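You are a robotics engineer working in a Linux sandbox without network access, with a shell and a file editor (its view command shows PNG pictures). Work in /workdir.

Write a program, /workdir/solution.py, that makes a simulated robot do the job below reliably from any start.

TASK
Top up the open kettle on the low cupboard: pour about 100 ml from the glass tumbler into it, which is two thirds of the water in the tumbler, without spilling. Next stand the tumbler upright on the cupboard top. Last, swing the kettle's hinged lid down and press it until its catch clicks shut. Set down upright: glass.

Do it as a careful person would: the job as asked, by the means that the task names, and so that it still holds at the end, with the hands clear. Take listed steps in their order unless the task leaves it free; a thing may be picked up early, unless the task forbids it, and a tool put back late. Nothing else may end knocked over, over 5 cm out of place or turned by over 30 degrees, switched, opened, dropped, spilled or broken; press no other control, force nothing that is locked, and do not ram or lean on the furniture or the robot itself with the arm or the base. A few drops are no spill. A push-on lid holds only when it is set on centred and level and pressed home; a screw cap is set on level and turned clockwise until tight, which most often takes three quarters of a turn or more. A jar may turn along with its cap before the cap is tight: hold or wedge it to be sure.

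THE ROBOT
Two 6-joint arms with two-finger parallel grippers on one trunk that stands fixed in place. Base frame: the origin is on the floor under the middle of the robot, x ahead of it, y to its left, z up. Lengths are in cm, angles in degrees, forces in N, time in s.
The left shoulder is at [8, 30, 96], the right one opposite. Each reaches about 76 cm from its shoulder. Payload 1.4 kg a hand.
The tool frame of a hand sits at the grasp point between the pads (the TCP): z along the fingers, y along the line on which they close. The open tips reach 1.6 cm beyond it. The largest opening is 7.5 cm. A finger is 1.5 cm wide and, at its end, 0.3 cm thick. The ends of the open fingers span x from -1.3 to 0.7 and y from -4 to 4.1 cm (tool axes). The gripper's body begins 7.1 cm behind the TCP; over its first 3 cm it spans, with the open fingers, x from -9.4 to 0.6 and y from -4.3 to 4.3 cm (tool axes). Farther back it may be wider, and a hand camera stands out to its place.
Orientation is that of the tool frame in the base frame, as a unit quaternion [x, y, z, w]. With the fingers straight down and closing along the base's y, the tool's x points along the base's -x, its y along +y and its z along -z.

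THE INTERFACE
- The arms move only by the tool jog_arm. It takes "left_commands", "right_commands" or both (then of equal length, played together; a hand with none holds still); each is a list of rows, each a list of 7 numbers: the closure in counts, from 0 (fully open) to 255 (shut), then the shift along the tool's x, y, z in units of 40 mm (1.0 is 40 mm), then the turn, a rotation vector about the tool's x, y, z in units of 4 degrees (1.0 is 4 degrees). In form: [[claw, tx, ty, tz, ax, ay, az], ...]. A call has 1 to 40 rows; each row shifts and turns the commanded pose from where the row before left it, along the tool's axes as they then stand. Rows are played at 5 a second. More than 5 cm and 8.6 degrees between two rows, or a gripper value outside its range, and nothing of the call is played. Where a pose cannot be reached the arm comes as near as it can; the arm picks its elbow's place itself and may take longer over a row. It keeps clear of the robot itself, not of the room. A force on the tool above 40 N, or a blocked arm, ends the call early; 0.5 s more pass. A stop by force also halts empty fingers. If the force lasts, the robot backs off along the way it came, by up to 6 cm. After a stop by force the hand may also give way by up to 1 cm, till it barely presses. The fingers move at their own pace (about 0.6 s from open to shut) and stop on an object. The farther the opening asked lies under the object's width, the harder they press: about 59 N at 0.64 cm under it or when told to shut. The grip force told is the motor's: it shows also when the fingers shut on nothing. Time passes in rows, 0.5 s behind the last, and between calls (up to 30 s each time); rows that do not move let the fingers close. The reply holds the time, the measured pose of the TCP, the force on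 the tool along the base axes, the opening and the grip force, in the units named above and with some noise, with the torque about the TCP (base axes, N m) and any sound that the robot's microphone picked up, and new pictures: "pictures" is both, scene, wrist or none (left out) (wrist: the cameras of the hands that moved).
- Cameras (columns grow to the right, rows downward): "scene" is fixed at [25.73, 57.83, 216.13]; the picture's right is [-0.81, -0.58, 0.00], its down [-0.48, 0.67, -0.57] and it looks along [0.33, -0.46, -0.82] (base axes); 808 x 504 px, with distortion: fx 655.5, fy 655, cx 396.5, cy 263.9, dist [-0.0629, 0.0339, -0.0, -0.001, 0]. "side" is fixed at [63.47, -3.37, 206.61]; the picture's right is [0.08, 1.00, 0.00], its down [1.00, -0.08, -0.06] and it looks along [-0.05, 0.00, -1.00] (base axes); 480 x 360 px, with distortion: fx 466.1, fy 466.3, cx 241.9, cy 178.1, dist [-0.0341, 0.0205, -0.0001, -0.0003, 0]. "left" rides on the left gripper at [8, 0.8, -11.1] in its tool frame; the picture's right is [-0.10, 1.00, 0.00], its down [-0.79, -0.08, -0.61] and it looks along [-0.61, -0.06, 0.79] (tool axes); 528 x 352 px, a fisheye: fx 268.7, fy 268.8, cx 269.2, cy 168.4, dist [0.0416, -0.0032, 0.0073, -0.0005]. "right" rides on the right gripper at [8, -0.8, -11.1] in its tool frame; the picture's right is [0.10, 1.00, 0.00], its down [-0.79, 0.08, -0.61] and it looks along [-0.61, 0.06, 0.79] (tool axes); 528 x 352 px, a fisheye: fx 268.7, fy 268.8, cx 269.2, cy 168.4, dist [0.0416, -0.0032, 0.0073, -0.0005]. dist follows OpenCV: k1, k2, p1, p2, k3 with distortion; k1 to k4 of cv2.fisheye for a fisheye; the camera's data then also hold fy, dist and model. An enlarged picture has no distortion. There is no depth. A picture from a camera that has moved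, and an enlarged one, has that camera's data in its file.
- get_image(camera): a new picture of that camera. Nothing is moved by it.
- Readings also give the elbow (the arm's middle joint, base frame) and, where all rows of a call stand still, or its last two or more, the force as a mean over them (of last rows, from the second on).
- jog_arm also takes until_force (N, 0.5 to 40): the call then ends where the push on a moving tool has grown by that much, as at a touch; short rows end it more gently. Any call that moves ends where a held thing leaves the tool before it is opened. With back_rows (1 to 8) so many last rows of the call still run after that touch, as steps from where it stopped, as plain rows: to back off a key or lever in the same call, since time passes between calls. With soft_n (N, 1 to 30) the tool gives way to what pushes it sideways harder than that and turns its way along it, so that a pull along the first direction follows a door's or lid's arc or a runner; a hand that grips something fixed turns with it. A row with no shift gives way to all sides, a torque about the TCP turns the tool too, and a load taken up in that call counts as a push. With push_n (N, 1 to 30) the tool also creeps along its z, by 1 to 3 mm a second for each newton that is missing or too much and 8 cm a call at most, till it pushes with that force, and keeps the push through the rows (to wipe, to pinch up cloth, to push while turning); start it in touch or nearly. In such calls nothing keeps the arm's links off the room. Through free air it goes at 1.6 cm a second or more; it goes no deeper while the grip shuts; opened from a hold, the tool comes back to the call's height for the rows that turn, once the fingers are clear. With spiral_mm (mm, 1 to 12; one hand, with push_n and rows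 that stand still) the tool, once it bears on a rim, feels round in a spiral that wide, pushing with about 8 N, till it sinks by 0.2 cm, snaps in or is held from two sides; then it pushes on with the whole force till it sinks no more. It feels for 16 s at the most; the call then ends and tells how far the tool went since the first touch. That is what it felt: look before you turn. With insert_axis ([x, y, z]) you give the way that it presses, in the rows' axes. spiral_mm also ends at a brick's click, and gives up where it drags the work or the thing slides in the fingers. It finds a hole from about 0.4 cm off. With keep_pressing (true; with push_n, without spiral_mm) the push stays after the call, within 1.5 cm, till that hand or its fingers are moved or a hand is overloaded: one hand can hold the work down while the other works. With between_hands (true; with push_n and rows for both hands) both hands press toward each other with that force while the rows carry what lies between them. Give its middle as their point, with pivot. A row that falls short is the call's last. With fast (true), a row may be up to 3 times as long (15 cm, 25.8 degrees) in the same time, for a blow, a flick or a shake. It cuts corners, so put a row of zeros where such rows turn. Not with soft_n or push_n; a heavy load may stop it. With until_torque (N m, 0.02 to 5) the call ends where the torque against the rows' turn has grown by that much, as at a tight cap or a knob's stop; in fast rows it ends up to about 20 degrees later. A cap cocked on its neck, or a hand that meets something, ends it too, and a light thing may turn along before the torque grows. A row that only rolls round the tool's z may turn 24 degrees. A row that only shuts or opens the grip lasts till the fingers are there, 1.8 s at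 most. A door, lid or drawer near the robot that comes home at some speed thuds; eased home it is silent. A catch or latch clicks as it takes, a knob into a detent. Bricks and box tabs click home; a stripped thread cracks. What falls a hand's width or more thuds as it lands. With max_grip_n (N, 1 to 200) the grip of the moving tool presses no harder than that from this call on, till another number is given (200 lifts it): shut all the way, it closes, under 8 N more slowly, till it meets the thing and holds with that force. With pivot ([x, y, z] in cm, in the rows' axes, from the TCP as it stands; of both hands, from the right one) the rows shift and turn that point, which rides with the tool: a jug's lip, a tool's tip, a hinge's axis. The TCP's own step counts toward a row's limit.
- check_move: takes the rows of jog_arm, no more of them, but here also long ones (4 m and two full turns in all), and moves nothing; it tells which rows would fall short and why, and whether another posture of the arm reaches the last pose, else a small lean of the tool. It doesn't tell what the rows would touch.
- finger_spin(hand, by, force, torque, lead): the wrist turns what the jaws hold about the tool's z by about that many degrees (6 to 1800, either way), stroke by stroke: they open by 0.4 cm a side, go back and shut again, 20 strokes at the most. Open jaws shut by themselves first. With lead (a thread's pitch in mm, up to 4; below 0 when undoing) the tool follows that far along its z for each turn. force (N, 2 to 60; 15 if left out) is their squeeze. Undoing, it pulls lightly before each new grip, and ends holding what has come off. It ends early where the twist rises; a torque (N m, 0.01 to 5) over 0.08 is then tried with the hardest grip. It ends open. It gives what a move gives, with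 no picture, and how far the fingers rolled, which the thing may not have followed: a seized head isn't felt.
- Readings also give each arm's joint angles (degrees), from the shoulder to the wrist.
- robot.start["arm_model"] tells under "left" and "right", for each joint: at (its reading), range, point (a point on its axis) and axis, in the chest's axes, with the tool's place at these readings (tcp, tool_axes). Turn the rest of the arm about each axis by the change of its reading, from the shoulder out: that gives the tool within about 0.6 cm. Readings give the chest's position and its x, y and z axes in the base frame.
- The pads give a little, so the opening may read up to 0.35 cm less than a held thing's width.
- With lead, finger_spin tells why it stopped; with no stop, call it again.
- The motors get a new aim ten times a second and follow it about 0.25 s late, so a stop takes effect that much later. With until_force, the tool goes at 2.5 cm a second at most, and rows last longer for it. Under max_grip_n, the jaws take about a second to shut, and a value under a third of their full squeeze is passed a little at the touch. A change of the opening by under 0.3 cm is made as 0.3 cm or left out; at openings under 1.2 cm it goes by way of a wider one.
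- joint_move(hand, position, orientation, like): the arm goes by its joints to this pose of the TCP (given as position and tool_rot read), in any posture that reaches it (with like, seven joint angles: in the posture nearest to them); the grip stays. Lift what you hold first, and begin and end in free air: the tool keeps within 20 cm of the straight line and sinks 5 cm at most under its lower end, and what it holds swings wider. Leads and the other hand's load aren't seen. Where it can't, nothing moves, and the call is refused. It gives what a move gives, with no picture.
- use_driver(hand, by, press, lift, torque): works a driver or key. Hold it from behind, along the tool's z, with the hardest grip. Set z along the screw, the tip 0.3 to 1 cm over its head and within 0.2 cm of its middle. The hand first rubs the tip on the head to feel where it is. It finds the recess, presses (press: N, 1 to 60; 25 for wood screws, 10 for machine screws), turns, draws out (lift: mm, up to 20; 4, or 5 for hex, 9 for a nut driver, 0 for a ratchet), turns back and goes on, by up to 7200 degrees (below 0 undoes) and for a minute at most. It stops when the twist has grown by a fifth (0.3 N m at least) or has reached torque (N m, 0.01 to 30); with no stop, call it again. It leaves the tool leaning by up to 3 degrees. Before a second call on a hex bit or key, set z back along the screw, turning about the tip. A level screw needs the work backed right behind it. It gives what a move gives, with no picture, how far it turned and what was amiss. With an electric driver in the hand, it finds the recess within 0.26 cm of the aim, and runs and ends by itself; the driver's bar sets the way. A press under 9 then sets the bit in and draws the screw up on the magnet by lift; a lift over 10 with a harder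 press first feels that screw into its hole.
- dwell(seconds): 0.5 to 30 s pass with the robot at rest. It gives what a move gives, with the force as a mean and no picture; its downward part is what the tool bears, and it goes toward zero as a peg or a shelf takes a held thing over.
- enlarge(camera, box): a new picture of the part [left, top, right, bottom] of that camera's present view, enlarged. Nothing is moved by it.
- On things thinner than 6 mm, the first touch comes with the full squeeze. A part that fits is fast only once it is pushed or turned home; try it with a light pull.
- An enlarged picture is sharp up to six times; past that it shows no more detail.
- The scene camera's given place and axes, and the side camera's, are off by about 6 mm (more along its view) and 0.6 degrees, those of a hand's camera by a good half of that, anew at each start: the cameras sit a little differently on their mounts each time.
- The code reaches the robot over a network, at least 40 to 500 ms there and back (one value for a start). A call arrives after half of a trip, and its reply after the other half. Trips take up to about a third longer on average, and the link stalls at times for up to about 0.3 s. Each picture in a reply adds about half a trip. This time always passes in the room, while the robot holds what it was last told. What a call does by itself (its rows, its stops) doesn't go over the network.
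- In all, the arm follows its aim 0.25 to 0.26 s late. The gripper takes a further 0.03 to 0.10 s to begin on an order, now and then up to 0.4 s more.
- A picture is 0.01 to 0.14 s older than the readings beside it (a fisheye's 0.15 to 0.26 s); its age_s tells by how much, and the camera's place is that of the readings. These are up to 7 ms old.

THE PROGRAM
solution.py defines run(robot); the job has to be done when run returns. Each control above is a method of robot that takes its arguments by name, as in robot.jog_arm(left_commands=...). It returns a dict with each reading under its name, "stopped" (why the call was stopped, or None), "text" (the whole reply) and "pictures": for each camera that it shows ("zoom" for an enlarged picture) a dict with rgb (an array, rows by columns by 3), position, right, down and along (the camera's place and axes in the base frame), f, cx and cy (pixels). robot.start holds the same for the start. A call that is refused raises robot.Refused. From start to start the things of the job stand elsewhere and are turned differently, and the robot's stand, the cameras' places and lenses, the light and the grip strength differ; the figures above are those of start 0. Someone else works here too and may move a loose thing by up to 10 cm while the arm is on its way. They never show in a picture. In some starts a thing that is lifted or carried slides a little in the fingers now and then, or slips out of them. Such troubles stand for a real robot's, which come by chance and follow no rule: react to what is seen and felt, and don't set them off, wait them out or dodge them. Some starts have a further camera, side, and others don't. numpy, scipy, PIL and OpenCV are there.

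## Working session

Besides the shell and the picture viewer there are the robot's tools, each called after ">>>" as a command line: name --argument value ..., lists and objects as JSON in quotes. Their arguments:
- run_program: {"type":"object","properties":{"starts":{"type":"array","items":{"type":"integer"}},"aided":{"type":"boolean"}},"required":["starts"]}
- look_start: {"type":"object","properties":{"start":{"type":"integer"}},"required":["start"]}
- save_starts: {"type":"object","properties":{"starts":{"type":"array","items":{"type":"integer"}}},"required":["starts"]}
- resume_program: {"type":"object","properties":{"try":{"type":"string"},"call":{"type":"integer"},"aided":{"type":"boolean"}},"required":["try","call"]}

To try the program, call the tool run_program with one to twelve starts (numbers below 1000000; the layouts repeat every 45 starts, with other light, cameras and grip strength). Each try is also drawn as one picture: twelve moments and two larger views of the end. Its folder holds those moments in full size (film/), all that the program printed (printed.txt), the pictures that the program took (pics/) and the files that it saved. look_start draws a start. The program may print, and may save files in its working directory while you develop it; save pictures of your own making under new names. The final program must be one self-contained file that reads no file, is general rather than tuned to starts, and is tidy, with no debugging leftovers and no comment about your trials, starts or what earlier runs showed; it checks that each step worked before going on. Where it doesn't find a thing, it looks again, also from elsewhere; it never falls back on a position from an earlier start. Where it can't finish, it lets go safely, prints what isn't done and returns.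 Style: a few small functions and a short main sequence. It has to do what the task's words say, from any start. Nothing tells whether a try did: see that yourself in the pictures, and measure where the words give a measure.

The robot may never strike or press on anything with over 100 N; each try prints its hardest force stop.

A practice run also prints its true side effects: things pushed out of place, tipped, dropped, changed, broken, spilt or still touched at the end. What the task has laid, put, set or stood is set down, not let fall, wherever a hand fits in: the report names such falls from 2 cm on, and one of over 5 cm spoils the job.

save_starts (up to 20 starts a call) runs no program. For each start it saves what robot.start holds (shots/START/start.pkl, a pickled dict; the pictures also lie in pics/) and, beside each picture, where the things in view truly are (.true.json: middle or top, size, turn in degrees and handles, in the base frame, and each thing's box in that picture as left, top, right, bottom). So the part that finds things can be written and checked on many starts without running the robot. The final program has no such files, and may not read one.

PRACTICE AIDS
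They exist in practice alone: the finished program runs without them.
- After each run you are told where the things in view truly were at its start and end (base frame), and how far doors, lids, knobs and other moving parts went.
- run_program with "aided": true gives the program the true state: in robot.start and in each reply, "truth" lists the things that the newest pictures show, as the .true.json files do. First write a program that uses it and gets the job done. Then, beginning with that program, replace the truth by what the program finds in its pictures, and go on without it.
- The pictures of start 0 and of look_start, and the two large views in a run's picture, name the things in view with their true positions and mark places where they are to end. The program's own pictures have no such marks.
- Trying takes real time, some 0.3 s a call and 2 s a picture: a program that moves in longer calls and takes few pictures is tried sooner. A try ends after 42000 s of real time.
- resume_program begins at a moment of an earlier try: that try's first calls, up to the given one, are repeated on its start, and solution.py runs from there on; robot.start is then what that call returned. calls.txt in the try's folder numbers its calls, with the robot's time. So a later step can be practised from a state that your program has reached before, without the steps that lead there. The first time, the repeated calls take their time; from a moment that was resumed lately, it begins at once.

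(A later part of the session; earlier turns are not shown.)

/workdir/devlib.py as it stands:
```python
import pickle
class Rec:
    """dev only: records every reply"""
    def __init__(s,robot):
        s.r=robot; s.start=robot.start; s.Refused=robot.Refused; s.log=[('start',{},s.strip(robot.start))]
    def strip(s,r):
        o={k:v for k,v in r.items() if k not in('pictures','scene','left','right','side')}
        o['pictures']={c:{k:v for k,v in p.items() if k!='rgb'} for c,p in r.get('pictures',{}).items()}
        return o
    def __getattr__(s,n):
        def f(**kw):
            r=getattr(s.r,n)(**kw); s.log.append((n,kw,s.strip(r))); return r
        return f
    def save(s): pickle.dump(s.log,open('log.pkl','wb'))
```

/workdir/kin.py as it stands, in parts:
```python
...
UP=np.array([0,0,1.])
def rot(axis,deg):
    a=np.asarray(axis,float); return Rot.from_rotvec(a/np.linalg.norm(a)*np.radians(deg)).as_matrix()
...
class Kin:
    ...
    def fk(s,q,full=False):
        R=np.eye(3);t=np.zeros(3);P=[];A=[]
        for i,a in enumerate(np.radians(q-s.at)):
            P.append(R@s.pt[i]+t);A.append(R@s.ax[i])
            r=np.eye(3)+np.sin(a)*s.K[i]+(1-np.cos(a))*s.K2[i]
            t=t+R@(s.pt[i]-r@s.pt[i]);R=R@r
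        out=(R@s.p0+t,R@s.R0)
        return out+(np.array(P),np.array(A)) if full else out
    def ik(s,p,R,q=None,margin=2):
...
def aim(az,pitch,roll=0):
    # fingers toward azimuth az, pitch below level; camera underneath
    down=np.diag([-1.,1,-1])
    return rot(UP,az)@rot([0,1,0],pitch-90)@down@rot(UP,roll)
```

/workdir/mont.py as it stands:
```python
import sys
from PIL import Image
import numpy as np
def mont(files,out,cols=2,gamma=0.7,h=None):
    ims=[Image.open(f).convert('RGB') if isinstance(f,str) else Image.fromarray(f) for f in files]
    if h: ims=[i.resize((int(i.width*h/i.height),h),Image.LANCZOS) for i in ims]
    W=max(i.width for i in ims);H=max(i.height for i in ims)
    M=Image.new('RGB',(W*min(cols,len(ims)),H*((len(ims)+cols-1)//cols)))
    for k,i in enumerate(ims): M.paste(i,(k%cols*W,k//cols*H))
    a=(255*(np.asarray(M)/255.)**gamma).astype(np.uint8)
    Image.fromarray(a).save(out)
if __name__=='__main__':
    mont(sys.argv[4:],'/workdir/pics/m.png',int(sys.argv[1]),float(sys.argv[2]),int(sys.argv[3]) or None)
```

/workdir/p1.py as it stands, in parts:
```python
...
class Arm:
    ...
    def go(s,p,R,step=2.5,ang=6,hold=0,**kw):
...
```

View /workdir/pics/m.png

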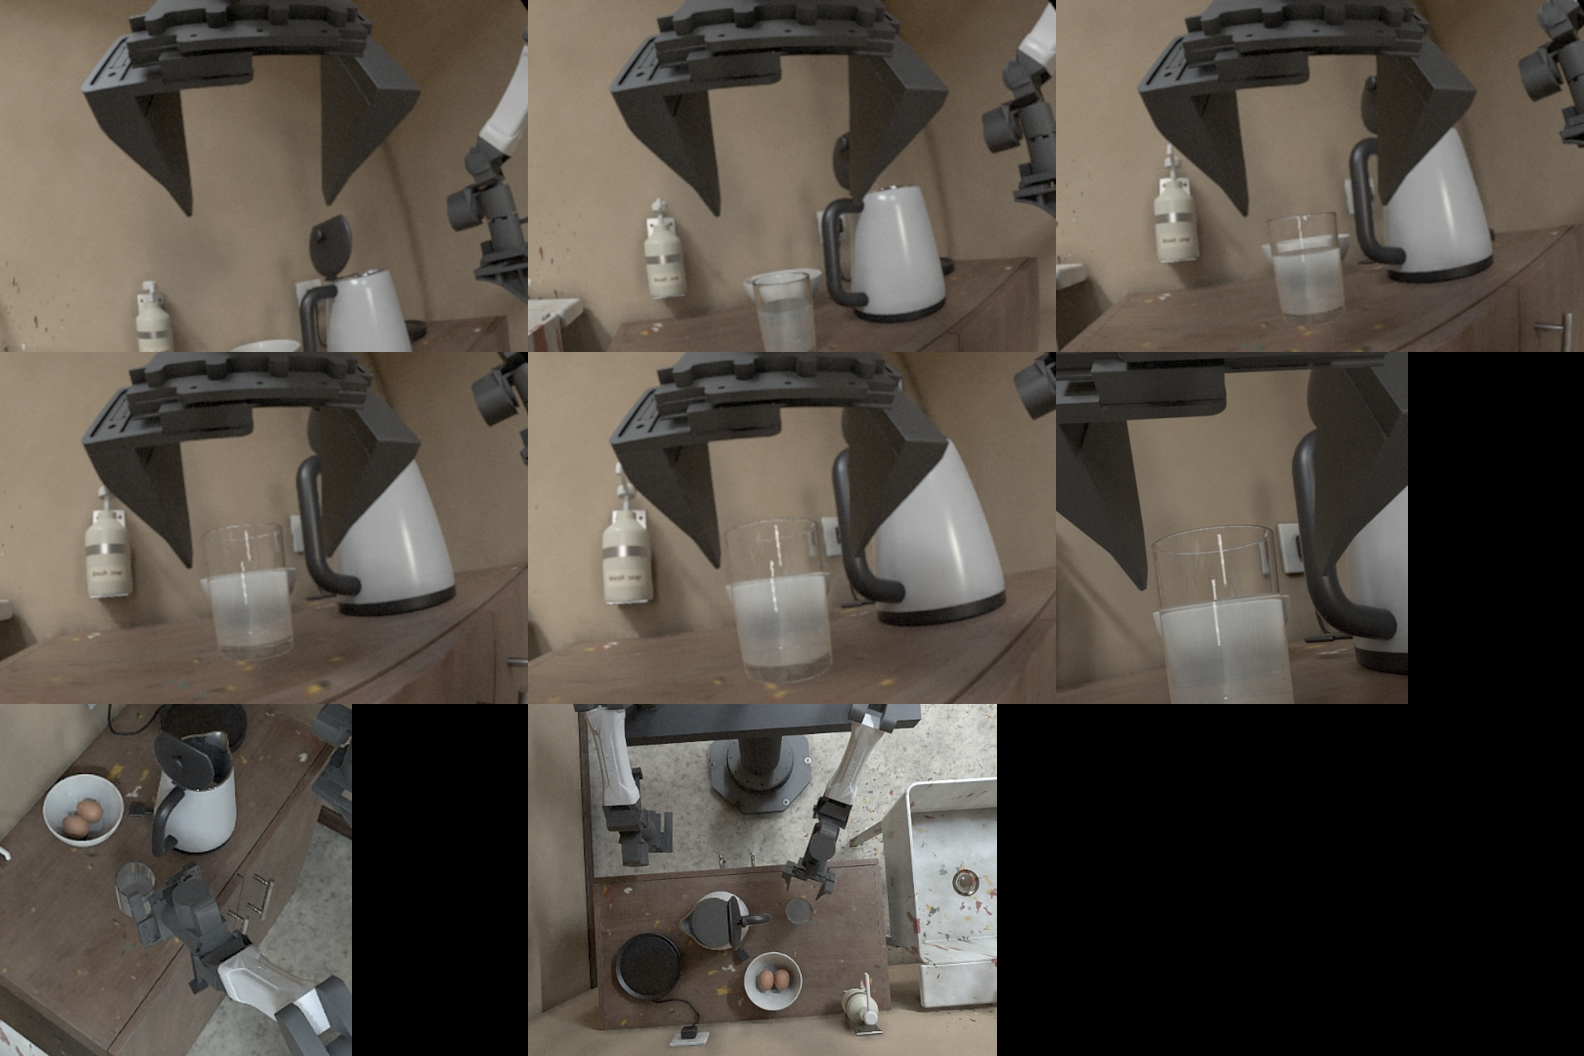

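```bash
cd /workdir; cat > plan0.py <<'E'
from kin import *
import json,glob,os
def hd(az): return np.array([np.cos(np.radians(az)),np.sin(np.radians(az)),0])
def truth(s):
    th={}
    for f in glob.glob(f'/workdir/shots/{s}/pics/*.true.json'):
        for t in json.load(open(f))['things']: th[t['name']]=t
    k=th['kettle']; ax=th['kettle lid']['axis']; yaw=np.degrees(np.arctan2(ax[1],ax[0]))-90
    K=np.array(k['centre'])-3.1*hd(yaw);K[2]=80
    G=np.array(th['brush glass']['centre']);G[2]=80
    return K,yaw,G,th
if __name__=='__main__':
  d=pickle.load(open('shots/0/start.pkl','rb'))
  k=Kin(d,'left')
  for pitch in (28,):
   for s in (20,0,16,19,7,29):
    K,yaw,G,_=truth(s)
    print('start',s,np.round(K,1),round(yaw),'dist',np.hypot(*(K[:2]-[6,30])).round(1))
    for phi in (-110,-90,-70,50,70,90,110):
        line=''
        for A in range(-180,180,10):
            ok=True;q=None;m=99
            for th,h in ((48,5.5),(62,4),(78,3)):
                Rg=rot(UP,A)@rot([0,1,0],th)@rot(UP,-phi)
                lip=K+[0,0,19.6+h]-2.3*hd(A)
                p=lip+Rg@(np.array([0,0,6.3])-(3.4*hd(phi)+[0,0,10]));R=Rg@aim(0,pitch)
                q,e=k.ik(p,R,q)
                if e>.1: ok=False;break
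                P=k.fk(q,True)[2]; m=min(m,51.6-np.linalg.norm(P[3]-P[1]))
            if ok: line+=f' {A}:{m:.1f}'
        print('  phi',phi,line)
E
python3 plan0.py
```

```text
start 20 [ 71.4 -14.2  80. ] -267 dist 78.9
  phi -110 
  phi -90 
  phi -70 
  phi 50 
  phi 70 
  phi 90 
  phi 110 
start 0 [ 67. -15.  80.] 90 dist 75.8
  phi -110 
  phi -90 
  phi -70 
  phi 50 
  phi 70 
  phi 90 
  phi 110 
start 16 [ 72. -10.  80.] 90 dist 77.2
  phi -110 
  phi -90 
  phi -70 
  phi 50 
  phi 70 
  phi 90 
  phi 110 
start 19 [ 66.7 -11.8  80. ] -182 dist 73.7
  phi -110 
  phi -90 
  phi -70 
  phi 50 
  phi 70 
  phi 90 
  phi 110 
start 7 [66.9 -3.2 80. ] -94 dist 69.4
  phi -110  -160:1.0 -150:1.7 -140:2.0 -130:1.9 -120:1.2 -110:0.2
  phi -90  -130:0.1 -120:0.0
  phi -70 
  phi 50 
  phi 70 
  phi 90  70:0.1
  phi 110  60:1.0 70:1.7 80:2.0 90:1.9 100:1.3 110:0.2
start 29 [59.6 -5.4 80. ] -257 dist 64.3
  phi -110  -180:4.0 -170:5.3 -160:6.3 -150:6.8 -140:6.9 -130:6.5 -120:5.6 -110:4.3 -100:2.6 -90:0.1 160:0.4 170:2.3
  phi -90  -170:1.3 -160:2.8 -150:4.0 -140:4.6 -130:4.8 -120:4.5 -110:3.6 -100:2.1
  phi -70  -140:0.2 -130:1.0 -120:1.2 -110:1.0
  phi 50 
  phi 70  40:0.8 50:1.2 60:1.1 70:0.5
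  phi 90  30:1.5 40:3.2 50:4.3 60:4.8 70:4.8 80:4.2 90:3.2 100:1.8
  phi 110  30:2.0 40:3.9 50:5.3 60:6.3 70:6.8 80:6.9 90:6.5 100:5.7 110:4.4 120:2.9 130:1.0
```

```bash
cd /workdir; cat > p2.py <<'E'
def proj(c,P):
    d=np.array(P)-c['position']; z=d@c['along']
    return c['cx']+c['f']*(d@c['right'])/z, c['cy']+c['f']*(d@c['down'])/z
def zoom(robot,cam,c,P,m):
    u,v=proj(c,P)
    return robot.enlarge(camera=cam,box=[int(u-m),int(v-m),int(u+m),int(v+m)])
def main(robot):
    th={t['name']:t for t in robot.start['truth']}
    g=np.array(th['brush glass']['centre'])
    L=Arm(robot,'left');R=Arm(robot,'right')
    c=robot.start['pictures']['side']
    L.go(np.array([38,28,105.]),aim(0,50))
    L.go(np.array([68,12,115.]),aim(0,0,0),hold=2)
    zoom(robot,'side',c,[58,12,115],70)
    L.go(np.array([68,12,115.]),aim(0,0,90),hold=2)
    zoom(robot,'side',c,[58,12,115],70)
    L.go(np.array([45,28,105.]),aim(0,20),hold=2)
    R.go(np.array([38,-25,95.]),aim(0,60))
    for p,a,pt in (([45,-15,93.],0,33),([50,-15,102.],0,38),([48,-25,108.],25,50)):
        r=R.go(np.array(p),aim(a,pt),hold=2,pictures='wrist')
        c=r['pictures']['right']
        zoom(robot,'right',c,[67,-12,94],125)
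E
cat kin.py devlib.py p1.py p2.py > solution.py
```

```text
(no output)
```

>>> run_program --starts '[0]' --aided true

```text
start 0: the program crashed; ended at 23 s after 11 calls; force stops 0; side effects: none; picture: runs/006_start0/film.png
truly, at the start (base frame, cm): brush glass middle [65.9, 5.9, 85.0], turned 34.0 degrees; kettle middle [67.0, -11.9, 89.8], turned 90.0 degrees; low cupboard top top [74.8, -10.0, 80.0], turned -90.0 degrees; kettle lid middle [66.9, -9.7, 105.6], turned to 81.9 degrees (shut 0.0, open 82.0); kettle base middle [78.0, -35.2, 81.1], turned -90.0 degrees; kettle switch middle [76.7, -9.5, 82.2], turned to -0.0 degrees (shut 0.0, open 14.0)
truly, at the end (base frame, cm): brush glass middle [65.9, 5.9, 85.0], turned 34.0 degrees; kettle middle [67.0, -11.9, 89.8], turned 90.0 degrees; low cupboard top top [74.8, -10.0, 80.0], turned -90.0 degrees; kettle lid middle [66.9, -9.7, 105.6], turned to 81.9 degrees (shut 0.0, open 82.0); kettle switch middle [76.7, -9.5, 82.2], turned to -0.0 degrees (shut 0.0, open 14.0); egg middle [83.8, -3.8, 82.8], turned -126.0 degrees; kettle base middle [78.0, -35.2, 81.1], turned -90.0 degrees; egg bowl middle [83.5, -2.0, 83.4], turned 0.0 degrees; egg middle [84.0, 0.4, 82.8], turned -165.0 degrees; kettle base plug middle [93.8, -23.0, 95.0], turned -90.0 degrees
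truly, parts that move: kettle lid turns from 0 (shut) to 82 (open) degrees: 81.9 at the start, 81.9 to 81.9 on the way, 81.9 at the end; kettle switch turns from 0 (shut) to 14 (open) degrees: -0 at the start, -0 to -0 on the way, -0 at the end; soap pump slides from 0 (shut) to 13 (open) mm: -0 at the start, -0 to -0 on the way, -0 at the end
left t 2.1 to [ 38.  28. 105.] err [0.07 0.1  0.04] [-0.3  0.2 -0.2] F [3.1, 0.7, 3.4] None w 7.5
left t 6.3 to [ 68.  12. 115.] err [-0.19  0.08  0.02] [-0.2  0.2 -0.2] F [-4.2, 3.2, -1.3] None w 7.5
left t 10.9 to [ 68.  12. 115.] err [-0.16  0.23  0.84] [-0.6 -0.6  0.2] F [-0.1, 0.9, 1.0] None w 7.5
left t 15.7 to [ 45.  28. 105.] err [ 0.21 -0.11  0.15] [ 0.3 -0.4  0. ] F [2.1, -0.7, 0.7] None w 7.5
right t 17.7 to [ 38. -25.  95.] err [ 0.06  0.01 -0.01] [0.1 0.5 0.4] F [3.9, 0.7, 1.6] None w 7.5
right t 19.9 to [ 45. -15.  93.] err [0.06 0.04 0.48] [ 0.3 -0.2  0.2] F [0.8, -1.4, 2.0] None w 7.5
right t 22.6 to [ 50. -15. 102.] err [-0.25 -0.05  0.1 ] [ 0.4 -0.6 -0.3] F [-4.0, -0.8, -1.5] None w 7.5
Traceback (most recent call last):
  File "solution.py", line 72, in run
    try: main(robot)
         ~~~~^^^^^^^
  File "solution.py", line 95, in main
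    zoom(robot,'right',c,[67,-12,94],125)
    ~~~~^^^^^^^^^^^^^^^^^^^^^^^^^^^^^^^^^
  File "solution.py", line 79, in zoom
    return robot.enlarge(camera=cam,box=[int(u-m),int(v-m),int(u+m),int(v+m)])
           ~~~~~~~~~~~~~^^^^^^^^^^^^^^^^^^^^^^^^^^^^^^^^^^^^^^^^^^^^^^^^^^^^^^
  File "solution.py", line 49, in f
    r=getattr(s.r,n)(**kw); s.log.append((n,kw,s.strip(r))); return r
Refused: -29 is not a number from 0 to 352
```

```bash
cd /workdir; ls runs/006_start0/pics | grep png | tr '\n' ' '; cat > vis.py <<'E'
import json,pickle,glob,os,cv2,numpy as np
from PIL import Image
from scipy.spatial.transform import Rotation as Rot
from mont import mont
def load(f):
    c=json.load(open(f.replace('.png','.json')))
    c={k:(np.array(v) if isinstance(v,list) else v) for k,v in c.items()}
    c['rgb']=np.asarray(Image.open(f).convert('RGB'));return c
def pj(c,P):
    d=np.array(P,float)-c['position']; z=d@c['along']
    return np.stack([c['cx']+c['f']*(d@c['right'])/z, c['cy']+c['f']*(d@c['down'])/z],-1)
def rect(c,o,a,b,ra,rb,s=30,grid=True,g=.6):
    # rectify picture onto plane o+u*a+v*b
    u=np.arange(ra[0],ra[1],1/s);v=np.arange(rb[1],rb[0],-1/s)
    P=o+u[None,:,None]*a+v[:,None,None]*b
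    m=pj(c,P).astype(np.float32)
    im=cv2.remap(c['rgb'],m[...,0],m[...,1],cv2.INTER_CUBIC)
    im=(255*(im/255.)**g).astype(np.uint8)
    if grid:
        ov=im.copy()
        for x in range(int(ra[0]),int(ra[1])+1):
            X=int((x-ra[0])*s);cv2.line(ov,(X,0),(X,im.shape[0]),(255,0,0) if x%5==0 else (0,255,0),1)
        for y in range(int(rb[0]),int(rb[1])+1):
            Y=int((rb[1]-y)*s);cv2.line(ov,(0,Y),(im.shape[1],Y),(255,0,0) if y%5==0 else (0,255,0),1)
        im=cv2.addWeighted(im,.8,ov,.2,0)
        for x in range(int(ra[0]),int(ra[1])+1):
            if x%5==0: cv2.putText(im,str(x),(int((x-ra[0])*s),12),0,.5,(255,255,0))
        for y in range(int(rb[0]),int(rb[1])+1):
            if y%5==0: cv2.putText(im,str(y),(0,int((rb[1]-y)*s)),0,.5,(255,255,0))
    return im
E
python3 - <<'E'
from vis import *
D='runs/006_start0/'
log=pickle.load(open(D+'log.pkl','rb'))
zs=sorted(glob.glob(D+'pics/*zoom.png'))
ims=[]
for f,i,ax in ((zs[0],2,1),(zs[1],4,0)):
    r=log[i][2];p=np.array(r['left_position']);R=Rot.from_quat(r['left_tool_rot']).as_matrix()
    ims.append(rect(load(f),p,R[:,2],R[:,ax],(-27,4),(-14,14),25))
mont(ims,'pics/m.png',2,1)
E
```

```text
000_left.png 000_right.png 000_scene.png 000_side.png 004_zoom.png 006_zoom.png 010_right.png 011_zoom.png 012_right.png 
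```

View /workdir/pics/m.png

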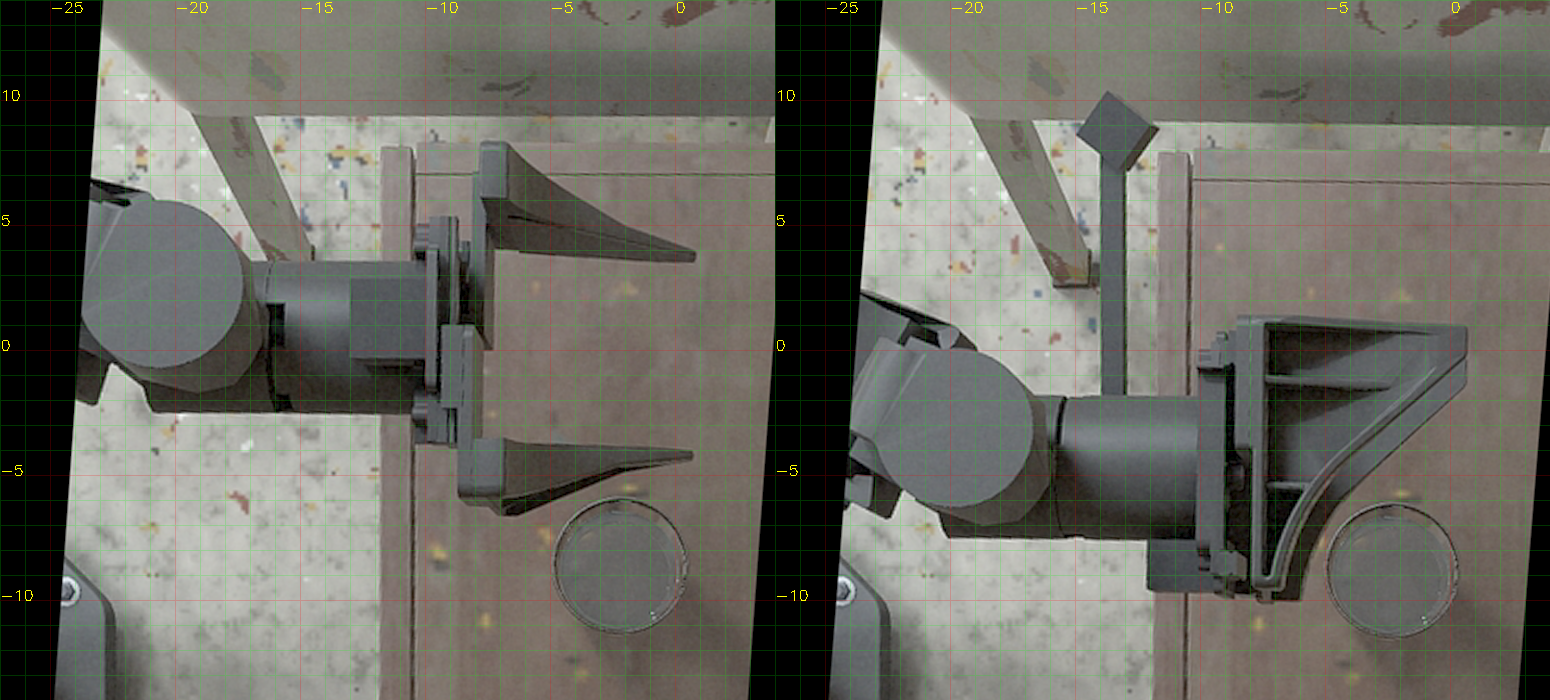

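```bash
cd /workdir; python3 - <<'E'
from vis import *
D='runs/006_start0/pics/'
c=load(D+'011_zoom.png');print({k:v for k,v in c.items() if k!='rgb'})
X,Y,Z=np.eye(3)
a=rect(c,np.array([67,-15,80.]),-Y,Z,(-16,10),(-2,32),22)
c=load('runs/004_start0/pics/004_zoom.png')
b=rect(c,np.array([67,-15,99.6]),-Y,X,(-18,14),(-12,12),30)
mont([a,b],'pics/m.png',2,1)
E
```

```text
{'position': array([ 31.39, -15.79,  92.79]), 'right': array([-0.0558,  0.9956, -0.0752]), 'down': array([-0.0886,  0.0701,  0.9935]), 'along': array([0.9945, 0.0621, 0.0844]), 'f': 485.0, 'cx': 235.2, 'cy': 296.2, 'age_s': 0.186}
```

View /workdir/pics/m.png

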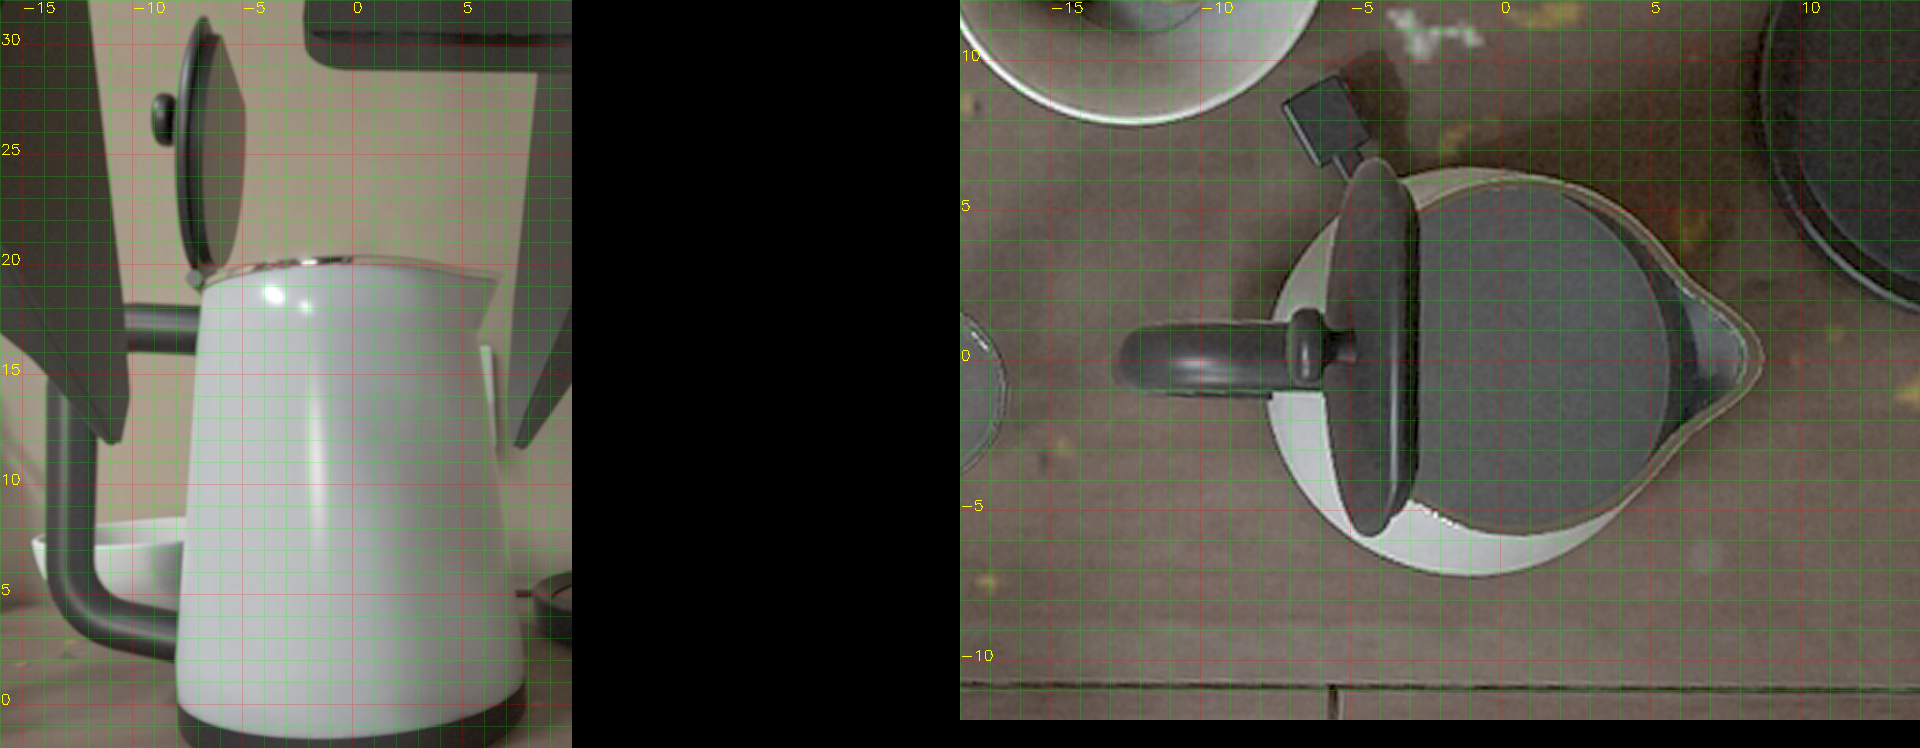

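```bash
cd /workdir; cat > plan1.py <<'E'
from plan0 import *
import itertools,sys
def hull():
    P=[]
    for z,xe in ((1.6,-.7),(0,-2.1),(-2,-3.9),(-4,-5.7),(-5.3,-7.5),(-6,-9.4),(-7.5,-9.4),(-9,-9.4)):
        w=min(7.2,3.6+(1.6-z)*.42)
        for x in np.linspace(xe,.9,6):
            for y in (3.3,w,(3.3+w)/2): P+=[[x,y,z],[x,-y,z]]
    for x in np.linspace(-9.4,.9,6):
        for y in np.linspace(-4.6,4.6,5): P+=[[x,y,-7.1],[x,y,-11.5]]
    for a in range(0,360,45):
        for z,r in ((-14,3),(-17,4.3),(-20,4.5),(-23,4.3)): P.append([-4.5+r*np.cos(np.radians(a)),r*np.sin(np.radians(a)),z])
    for x in (2,5,7.5,10):
        for y in (-2,2): P+=[[x,y,-11],[x,y,-14]]
    return np.array(P)
HULL=hull()
GL=np.array([[r*np.cos(a),r*np.sin(a),z] for z in np.linspace(0,10,8) for r in [3.05+.04*z] for a in np.radians(np.arange(0,360,20))])
def ksdf(P):
    r=np.hypot(P[:,0],P[:,1]);z=P[:,2]
    def box(a,b): return np.hypot(np.maximum(a,0),np.maximum(b,0))+np.minimum(np.maximum(a,b),0)
    body=box(r-np.interp(z,[3,19.6],[7.8,6.05]),z-19.6)
    sp=np.linalg.norm(P-[-6.8,0,18.6],axis=1)-1.4
    n=np.array([.99,0,.139]);d=P-[5.4,0,25.7];h=d@n
    lid=box(np.linalg.norm(d-h[:,None]*n,axis=1)-6.05,np.abs(h)-.8)
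    knob=np.linalg.norm(P-[7.2,0,27.4],axis=1)-1.4
    han=box(np.abs(P[:,1])-1.2,box(np.abs(P[:,0]-10)-4.1,z-19))
    return np.min([body,sp,lid,knob,han],0)
def wrist_margin(hand,p,R):
    sh=np.array([6,30 if hand=='left' else -30,96.])
    w=p+R@[-4.55,0,-16.55]          # J6 point on roll axis
    u=w-sh;rad=np.hypot(*u[:2]);e=np.r_[u[:2]/rad,0];n=np.cross(UP,e)
    z=R[:,2];zz=z-(z@n)*n;zz/=np.linalg.norm(zz)
    j5=w-7.4*zz-3.95*np.cross(zz,n)
    return 51.5-np.linalg.norm(j5-(sh+2*e))
if __name__=='__main__':
  d=pickle.load(open('shots/0/start.pkl','rb'))
  kin={h:Kin(d,h) for h in('left','right')}
  p,R,P,_=kin['left'].fk(np.array([20,60,40,10,60,70.]),True);print(wrist_margin('left',p,R),51.5-np.linalg.norm(P[3]-P[1]))
  for pitch,zg in ((-10,3),(0,3),(0,4.5),(10,4),(20,6)):
   print('pitch',pitch,'zg',zg)
   for s in (0,14,16,24,7,2,6,19):
    K,yaw,G,_=truth(s);Rk=rot(UP,yaw);out=''
    for hand in ('right','left'):
      res=[]
      for phi in (-130,-110,-90,-70,-50,50,70,90,110,130):
        if abs(phi)>{-10:130,0:130,10:90,20:70}[pitch]:continue
        for A in range(-180,180,10):
          for dd,lat in ((2.5,0),(2,1.5),(2,-1.5)):
            m=99;c=99;ps=[]
            for th,h in ((78,3),(62,4),(48,5.5)):
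                Rg=rot(UP,A)@rot([0,1,0],th)@rot(UP,-phi)
                o=K+[0,0,19.6+h]-dd*hd(A)+lat*hd(A+90)-Rg@(3.4*hd(phi)+[0,0,10])
                p=o+Rg@[0,0,zg];R=Rg@aim(0,pitch);ps.append((p,R))
                m=min(m,wrist_margin(hand,p,R))
                if m<-1:c=-9;break
                c=min(c,ksdf((np.vstack([p+HULL@R.T,o+GL@Rg.T])-K)@Rk).min())
                if c<-1:break
            if c>-1: res.append((min(m,c)+.05*m+.05*c,round(m,1),round(c,1),phi,A,lat,ps))
      res.sort(key=lambda r:-r[0])
      for r in res[:60]:
        if all(kin[hand].ik(p,R)[1]<.1 for p,R in r[-1]):
            out+=f'  {hand}: reach {r[1]} clear {r[2]} phi {r[3]} A {r[4]} lat {r[5]}';break
    print('  ',s,round(yaw),out)
E
time python3 plan1.py
```

```text
3.369542971349375 1.2220242865777564
pitch -10 zg 3
   0 90   right: reach 10.2 clear 1.5 phi 50 A 70 lat 0  left: reach 3.9 clear 0.9 phi 70 A 30 lat 1.5
   14 90   right: reach 3.4 clear 1.5 phi 50 A 70 lat 0  left: reach 2.7 clear 1.2 phi 70 A 50 lat 0
   16 90   right: reach 4.9 clear 1.5 phi 50 A 70 lat 0  left: reach 2.6 clear 0.9 phi 70 A 30 lat 1.5
   24 85   right: reach 7.0 clear 1.4 phi 50 A 70 lat 1.5  left: reach 5.2 clear 1.4 phi 50 A 30 lat 1.5
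   7 -94   right: reach 7.6 clear 1.4 phi -50 A -40 lat -1.5  left: reach 4.0 clear 1.5 phi -50 A -70 lat 0
   2 -88   right: reach 7.4 clear 1.5 phi -50 A -40 lat 0  left: reach 5.5 clear 1.5 phi -50 A -70 lat 0
   6 -183   right: reach 6.8 clear 1.4 phi 50 A 120 lat 1.5  left: reach 2.1 clear 1.2 phi -70 A -140 lat 0
   19 -182   right: reach 8.8 clear 0.9 phi 70 A 120 lat 1.5  left: reach 3.9 clear 0.8 phi -70 A -120 lat -1.5
pitch 0 zg 3
   0 90   right: reach 12.9 clear 1.2 phi 70 A 70 lat 0  left: reach 2.1 clear -0.0 phi 70 A 40 lat 1.5
   14 90   right: reach 4.9 clear 1.2 phi 70 A 70 lat 0  left: reach 2.1 clear 0.9 phi 70 A 60 lat 1.5
   16 90   right: reach 6.9 clear 1.2 phi 70 A 70 lat 0  left: reach 0.9 clear -0.4 phi 90 A 60 lat 1.5
   24 85   right: reach 4.0 clear 1.3 phi 50 A 70 lat 1.5  left: reach 5.5 clear 1.2 phi 70 A 60 lat 0
   7 -94   right: reach 4.6 clear 1.3 phi -50 A -60 lat -1.5  left: reach 4.8 clear 1.2 phi -70 A -70 lat 0
   2 -88   right: reach 9.8 clear 1.2 phi -70 A -60 lat 0  left: reach 4.1 clear 1.2 phi -70 A -60 lat 0
   6 -183   right: reach 7.3 clear 0.6 phi 70 A 140 lat 1.5  left: reach 3.8 clear 0.1 phi -70 A -140 lat -1.5
   19 -182   right: reach 5.5 clear 0.1 phi 50 A 110 lat 1.5  left: reach 5.3 clear -0.4 phi -90 A -100 lat -1.5
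pitch 0 zg 4.5
   0 90   right: reach 11.9 clear 1.2 phi 70 A 70 lat 0  left: reach 1.6 clear -0.5 phi 90 A 60 lat 1.5
   14 90   right: reach 3.8 clear 1.2 phi 70 A 70 lat 0  left: reach 0.5 clear 0.3 phi 90 A 80 lat 1.5
   16 90   right: reach 5.9 clear 1.2 phi 70 A 70 lat 0  left: reach 0.9 clear -0.5 phi 90 A 60 lat 1.5
   24 85   right: reach 8.9 clear 0.9 phi 70 A 80 lat 1.5  left: reach 6.8 clear 0.9 phi 70 A 60 lat 1.5
   7 -94   right: reach 8.5 clear 0.9 phi -70 A -70 lat -1.5  left: reach 7.2 clear 0.9 phi -70 A -90 lat -1.5
   2 -88   right: reach 7.7 clear 1.2 phi -70 A -70 lat 0  left: reach 5.2 clear 1.2 phi -70 A -70 lat 0
   6 -183   right: reach 3.8 clear 0.7 phi 70 A 150 lat 1.5  left: reach 4.0 clear -0.1 phi -70 A -140 lat -1.5
   19 -182   right: reach 1.2 clear 0.1 phi 90 A 160 lat 1.5  left: reach 3.3 clear -0.6 phi -70 A -120 lat -1.5
pitch 10 zg 4
   0 90   right: reach 6.4 clear 1.3 phi 50 A 80 lat 1.5  left: reach 1.7 clear -0.7 phi 90 A 50 lat 1.5
   14 90   right: reach 3.5 clear 1.0 phi 70 A 80 lat 1.5  left: reach 1.8 clear -0.6 phi 90 A 70 lat 1.5
   16 90   right: reach 5.6 clear 1.0 phi 70 A 80 lat 1.5
   24 85   right: reach 3.0 clear 1.2 phi 70 A 130 lat 0  left: reach 3.9 clear 1.0 phi 70 A 70 lat 1.5
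   7 -94   right: reach 5.4 clear 1.0 phi -70 A -80 lat -1.5  left: reach 4.9 clear 0.9 phi -70 A -90 lat -1.5
   2 -88   right: reach 6.1 clear 1.0 phi -70 A -80 lat -1.5  left: reach 3.5 clear 1.2 phi -70 A -130 lat 0
   6 -183   right: reach 4.6 clear 0.1 phi 90 A 170 lat 1.5  left: reach 8.1 clear -0.7 phi -90 A -130 lat -1.5
   19 -182   right: reach 14.0 clear -0.8 phi 90 A 100 lat 1.5  left: reach 3.8 clear -0.8 phi -90 A -120 lat -1.5
pitch 20 zg 6
   0 90   right: reach 5.5 clear 1.2 phi 70 A 130 lat 1.5
   14 90 
   16 90   right: reach 3.3 clear 0.8 phi 70 A 110 lat 1.5
   24 85   right: reach 4.2 clear 1.2 phi 70 A 110 lat 0  left: reach 3.1 clear -0.7 phi 70 A 60 lat 1.5
   7 -94   right: reach 5.4 clear -0.7 phi -70 A -70 lat -1.5  left: reach 3.0 clear 0.9 phi -70 A -120 lat -1.5
   2 -88   right: reach 3.4 clear 0.1 phi -70 A -90 lat -1.5  left: reach 3.6 clear 1.2 phi -70 A -130 lat -1.5
   6 -183   right: reach 12.9 clear -0.8 phi -70 A -60 lat -1.5  left: reach 4.0 clear -0.8 phi -70 A -120 lat -1.5
   19 -182   right: reach 8.9 clear -0.8 phi -70 A -60 lat -1.5
real	0m14.898s
user	0m15.056s
sys	0m0.040s
```

```bash
cd /workdir; mkdir -p src
cat > src/a_geom.py <<'E'
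import numpy as np
import cv2
from scipy.spatial.transform import Rotation as Rot

# ---------------------------------------------------------------- sizes (cm)
TOP = 80.0                      # height of the cupboard top
GLASS_H, GLASS_FOOT, GLASS_RIM = 10.0, 3.05, 3.42
RIM_Z, RIM_R = 19.6, 6.0        # the kettle's opening
X, Y, UP = np.eye(3)


def rot(axis, deg):
    return Rot.from_rotvec(np.radians(deg) * np.asarray(axis, float)).as_matrix()


def heading(deg):
    a = np.radians(deg)
    return np.stack([np.cos(a), np.sin(a), 0 * a], -1)


def azimuth(v):
    return np.degrees(np.arctan2(v[1], v[0]))


def aim(az, pitch):
    """Tool axes with the fingers toward az, pitched down, and the jaws level."""
    return rot(UP, az) @ rot(Y, pitch + 90) @ rot(UP, 180) * [-1, -1, 1] * [-1, -1, 1] @ rot(UP, 180)


def hand_hull():
    """Points on the fingers, body, wrist and camera, in tool axes."""
    pts = []
    for z, back in ((1.6, -.7), (0, -2.1), (-2, -3.9), (-4, -5.7), (-6, -9.4), (-9, -9.4)):
        wide = min(7.2, 4.3 - .42 * z)
        pts += [[x, y, z] for x in np.linspace(back, .9, 5) for y in (-wide, -3.3, 3.3, wide)]
    pts += [[x, y, z] for x in (-9.4, -4.5, .9) for y in (-4.6, -1.5, 1.5, 4.6) for z in (-7.1, -11.5)]
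    for z in (-16, -20, -24):
        pts += list(4.3 * heading(np.arange(0, 360, 60)) + [-4.5, 0, z])
    pts += [[x, y, z] for x in (4, 7, 10) for y in (-2, 2) for z in (-11, -14)]
    return np.array(pts)


HAND = hand_hull()
GLASS = np.vstack([np.interp(z, [0, GLASS_H], [GLASS_FOOT, GLASS_RIM]) * heading(np.arange(0, 360, 30)) + z * UP
                   for z in np.linspace(0, GLASS_H, 6)])


def kettle_gap(pts, kettle):
    """Least distance of points (..., n, 3) from the kettle with its open lid."""
    def both(a, b):
        return np.hypot(np.maximum(a, 0), np.maximum(b, 0)) + np.minimum(np.maximum(a, b), 0)

    def ball(centre, radius):
        return np.linalg.norm(p - centre, axis=-1) - radius

    p = (pts - kettle[0]) @ kettle[1]
    x, y, z = np.moveaxis(p, -1, 0)
    body = both(np.hypot(x, y) - np.interp(z, [3, RIM_Z], [7.8, RIM_R]), z - RIM_Z)
    off = (p - [5.4, 0, 25.7]) @ [.99, 0, .14]
    lid = both(np.hypot(y, z - 25.7) - RIM_R, abs(off) - .8)
    handle = both(abs(y) - 1.2, both(abs(x - 10) - 4.1, z - 19))
    knob, spout, switch = ball([7.2, 0, 27.4], 1.4), ball([-6.8, 0, 18.6], 1.4), ball([5.5, -9.6, 2.2], 2.2)
    return np.min([body, lid, handle, knob, spout, switch], 0).min(-1)


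def spare_reach(shoulder, p, R):
    """How far (cm, or degrees / 5 at a joint's stop) tool poses lie inside the arm's reach."""
    upper, fore = 26.4, 25.2
    z = R[..., 2]
    wrist = p + R @ [-4.55, 0, -16.55] - shoulder
    out = wrist * [1, 1, 0] / np.hypot(wrist[..., :1], wrist[..., 1:2])
    side = np.cross(UP, out)
    lean = np.arctan2((z * out).sum(-1), z[..., 2])
    far = (wrist * out).sum(-1) - 2 - 7.4 * np.sin(lean)
    high = wrist[..., 2] - 7.4 * np.cos(lean)
    span = np.hypot(far, high)
    bend = np.arccos(np.clip((span ** 2 - upper ** 2 - fore ** 2) / (2 * upper * fore), -1, 1))
    lift = np.arctan2(far, high) - np.arctan2(fore * np.sin(bend), upper + fore * np.cos(bend))
    level_x = np.cos(lean)[..., None] * out - np.sin(lean)[..., None] * UP
    pitch = np.degrees(lean - lift - bend) - 13.8
    yaw = np.degrees(np.arcsin(np.clip((z * side).sum(-1), -1, 1)))
    roll = np.degrees(np.arccos(np.clip((R[..., 0] * level_x).sum(-1), -1, 1)))
    return np.min([upper + fore - span, (88 - abs(pitch)) / 5, (80 - abs(yaw)) / 5, (118 - roll) / 5], 0)
E
python3 - <<'E'
import re
s=open('/workdir/src/a_geom.py').read()
s=s.replace("return rot(UP, az) @ rot(Y, pitch + 90) @ rot(UP, 180) * [-1, -1, 1] * [-1, -1, 1] @ rot(UP, 180)","return rot(UP, az) @ rot(Y, pitch + 90)")
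open('/workdir/src/a_geom.py','w').write(s)
import kin,pickle
exec(s)
print(np.abs(aim(20,30)-kin.aim(20,30)).max())
d=pickle.load(open('shots/0/start.pkl','rb'))
for h,y in (('left',30),('right',-30)):
  k=kin.Kin(d,h)
  for q in ([20,60,40,10,60,70.],[0,30,100,-80,90,0],[-20,30,100,30,20,0],[-20,30,100,30,70,110]):
    p,R,P,_=k.fk(np.array(q,float),True);print(spare_reach(np.array([6,y,96]),p,R).round(2),round(51.6-np.linalg.norm(P[3]-P[1]),2))
E
cat > plan2.py <<'E'
exec(open('/workdir/src/a_geom.py').read())
from plan0 import truth
import itertools,time
def pour_opts(sh,kettle,pitch,zg,hs=(3,4,5)):
    K=kettle[0];res=[]
    ths=np.array([0,30,55,68,80])
    hold=aim(0,pitch); pts=np.vstack([HAND@hold.T,GLASS-zg*UP])
    for phi in (-90,-75,-60,-45,45,60,75,90):
        for A in range(-180,180,10):
            Rg=np.array([rot(UP,A)@rot(Y,t)@rot(UP,-phi) for t in ths])
            lip=Rg[3]@(GLASS_RIM*heading(phi)+(10-zg)*UP)
            offs=np.array([[-dd,lat,h+1] for dd,lat in ((2.5,0),(2.2,1.2),(2.2,-1.2),(1.2,2.2),(1.2,-2.2)) for h in hs])
            p=K+RIM_Z*UP+offs@rot(UP,A).T-lip
            m=spare_reach(sh,p[:,None]+0*Rg[None,:,0],np.broadcast_to(Rg@hold,(len(p),5,3,3))).min(1)
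            if m.max()<1: continue
            c=kettle_gap(p[:,None]+np.einsum('tij,nj->tni',Rg,pts).reshape(-1,3),kettle)
            for i in range(len(p)): res.append((min(m[i],4)*.4+min(c[i],2)-.3*offs[i,2]-5*max(0,2-m[i]),m[i].round(1),c[i].round(1),phi,A,offs[i]))
    return max(res,key=lambda r:r[0]) if res else None
if __name__=='__main__':
  for pitch,zg in ((0,3),(0,4),(-8,3.5),(8,3.5)):
    print(pitch,zg)
    for s in (0,14,7,6,19):
        K,yaw,G,_=truth(s)
        print('  ',s,round(yaw),[ (lambda r: r and ' '.join(map(str,r[1:])))(pour_opts(np.array([6,y,96.]),(K,rot(UP,yaw)),pitch,zg)) for y in(-30,30)])
E
time python3 plan2.py; grep -h -o '"name": "[a-z ]*door[^}]*}' shots/*/pics/*.true.json | head -3; python3 -c "
import pickle
for n,k,r in pickle.load(open('runs/005_start0/log.pkl','rb'))[-1:]:
    for t in r['truth']:
        if 'door' in t['name'] or 'soap' in t['name']: print(t)"
```

```text
4.440892098500626e-16
1.19 1.32
1.65 13.91
2.01 13.91
1.63 13.91
1.18 1.32
1.65 13.91
2.01 13.91
1.62 13.91
0 3
   0 90 ['6.2 1.9 60 60 [-2.5  0.   4. ]', '3.4 -0.0 90 40 [-1.2  2.2  4. ]']
   14 90 ['5.0 2.1 75 80 [-2.2  1.2  5. ]', '2.5 0.6 75 50 [-1.2  2.2  4. ]']
   7 -94 ['4.2 2.1 -75 -80 [-1.2 -2.2  5. ]', '5.1 2.1 -75 -80 [-2.2 -1.2  5. ]']
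   6 -183 ['3.1 0.8 60 120 [-1.2  2.2  4. ]', '5.7 0.2 -75 -130 [-1.2 -2.2  4. ]']
   19 -182 ['3.9 0.6 75 130 [-1.2  2.2  4. ]', '4.8 -0.3 -90 -100 [-2.2 -1.2  4. ]']
0 4
   0 90 ['7.0 1.9 60 70 [-1.2  2.2  5. ]', '3.1 -0.3 90 40 [-1.2  2.2  4. ]']
   14 90 ['4.2 2.5 75 80 [-1.2  2.2  6. ]', '4.1 0.0 90 50 [-1.2  2.2  4. ]']
   7 -94 ['4.5 1.7 -75 -80 [-1.2 -2.2  5. ]', '4.3 1.7 -75 -80 [-1.2 -2.2  5. ]']
   6 -183 ['3.8 0.4 90 150 [-1.2  2.2  4. ]', '4.7 0.2 -75 -130 [-2.2 -1.2  4. ]']
   19 -182 ['4.3 0.0 90 140 [-1.2  2.2  4. ]', '4.5 -0.5 -90 -110 [-2.2 -1.2  4. ]']
-8 3.5
   0 90 ['4.3 2.2 45 70 [-2.2  1.2  5. ]', '2.5 1.0 75 40 [-1.2  2.2  4. ]']
   14 90 ['5.0 2.1 75 70 [-2.5  0.   5. ]', '3.1 1.7 75 50 [-1.2  2.2  5. ]']
   7 -94 ['5.5 2.1 -75 -80 [-1.2 -2.2  5. ]', '7.0 2.1 -75 -80 [-1.2 -2.2  5. ]']
   6 -183 ['4.3 1.2 75 130 [-1.2  2.2  4. ]', '3.6 1.2 -75 -140 [-1.2 -2.2  4. ]']
   19 -182 ['4.1 1.1 75 130 [-1.2  2.2  4. ]', '4.5 -0.1 -75 -110 [-1.2 -2.2  4. ]']
8 3.5
   0 90 ['6.2 2.0 60 80 [-2.2  1.2  5. ]', '1.4 -0.7 90 40 [-1.2  2.2  4. ]']
   14 90 ['3.9 2.0 75 100 [-1.2  2.2  6. ]', '2.5 -0.7 90 50 [-1.2  2.2  4. ]']
   7 -94 ['2.5 1.4 -75 -80 [-1.2 -2.2  5. ]', '4.1 2.5 -75 -110 [-2.2 -1.2  6. ]']
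   6 -183 ['4.8 -0.2 75 130 [-1.2  2.2  4. ]', '4.0 -0.4 -75 -130 [-1.2 -2.2  4. ]']
   19 -182 ['6.1 -0.4 60 100 [-2.2  1.2  4. ]', '3.5 -0.8 -90 -110 [-1.2 -2.2  4. ]']
{'name': 'soap pump', 'centre': [88.8, 19.0, 102.5], 'handles': [[90.5, 19.0, 103.6]], 'moves': 'slides', 'axis': [0.0, 0.0, -1.0], 'now': -0.0, 'shut_open': [0.0, 1.3]}
{'name': 'left low cupboard door', 'centre': [53.7, 9.9, 44.1], 'handles': [[49.0, -5.4, 67.0]], 'moves': 'turns', 'axis': [0.0, 0.0, -1.0], 'pivot': [52.8, 29.8, 44.0], 'now': 0.0, 'shut_open': [0.0, 108.0]}
real	0m9.379s
user	0m8.658s
sys	0m0.870s
```

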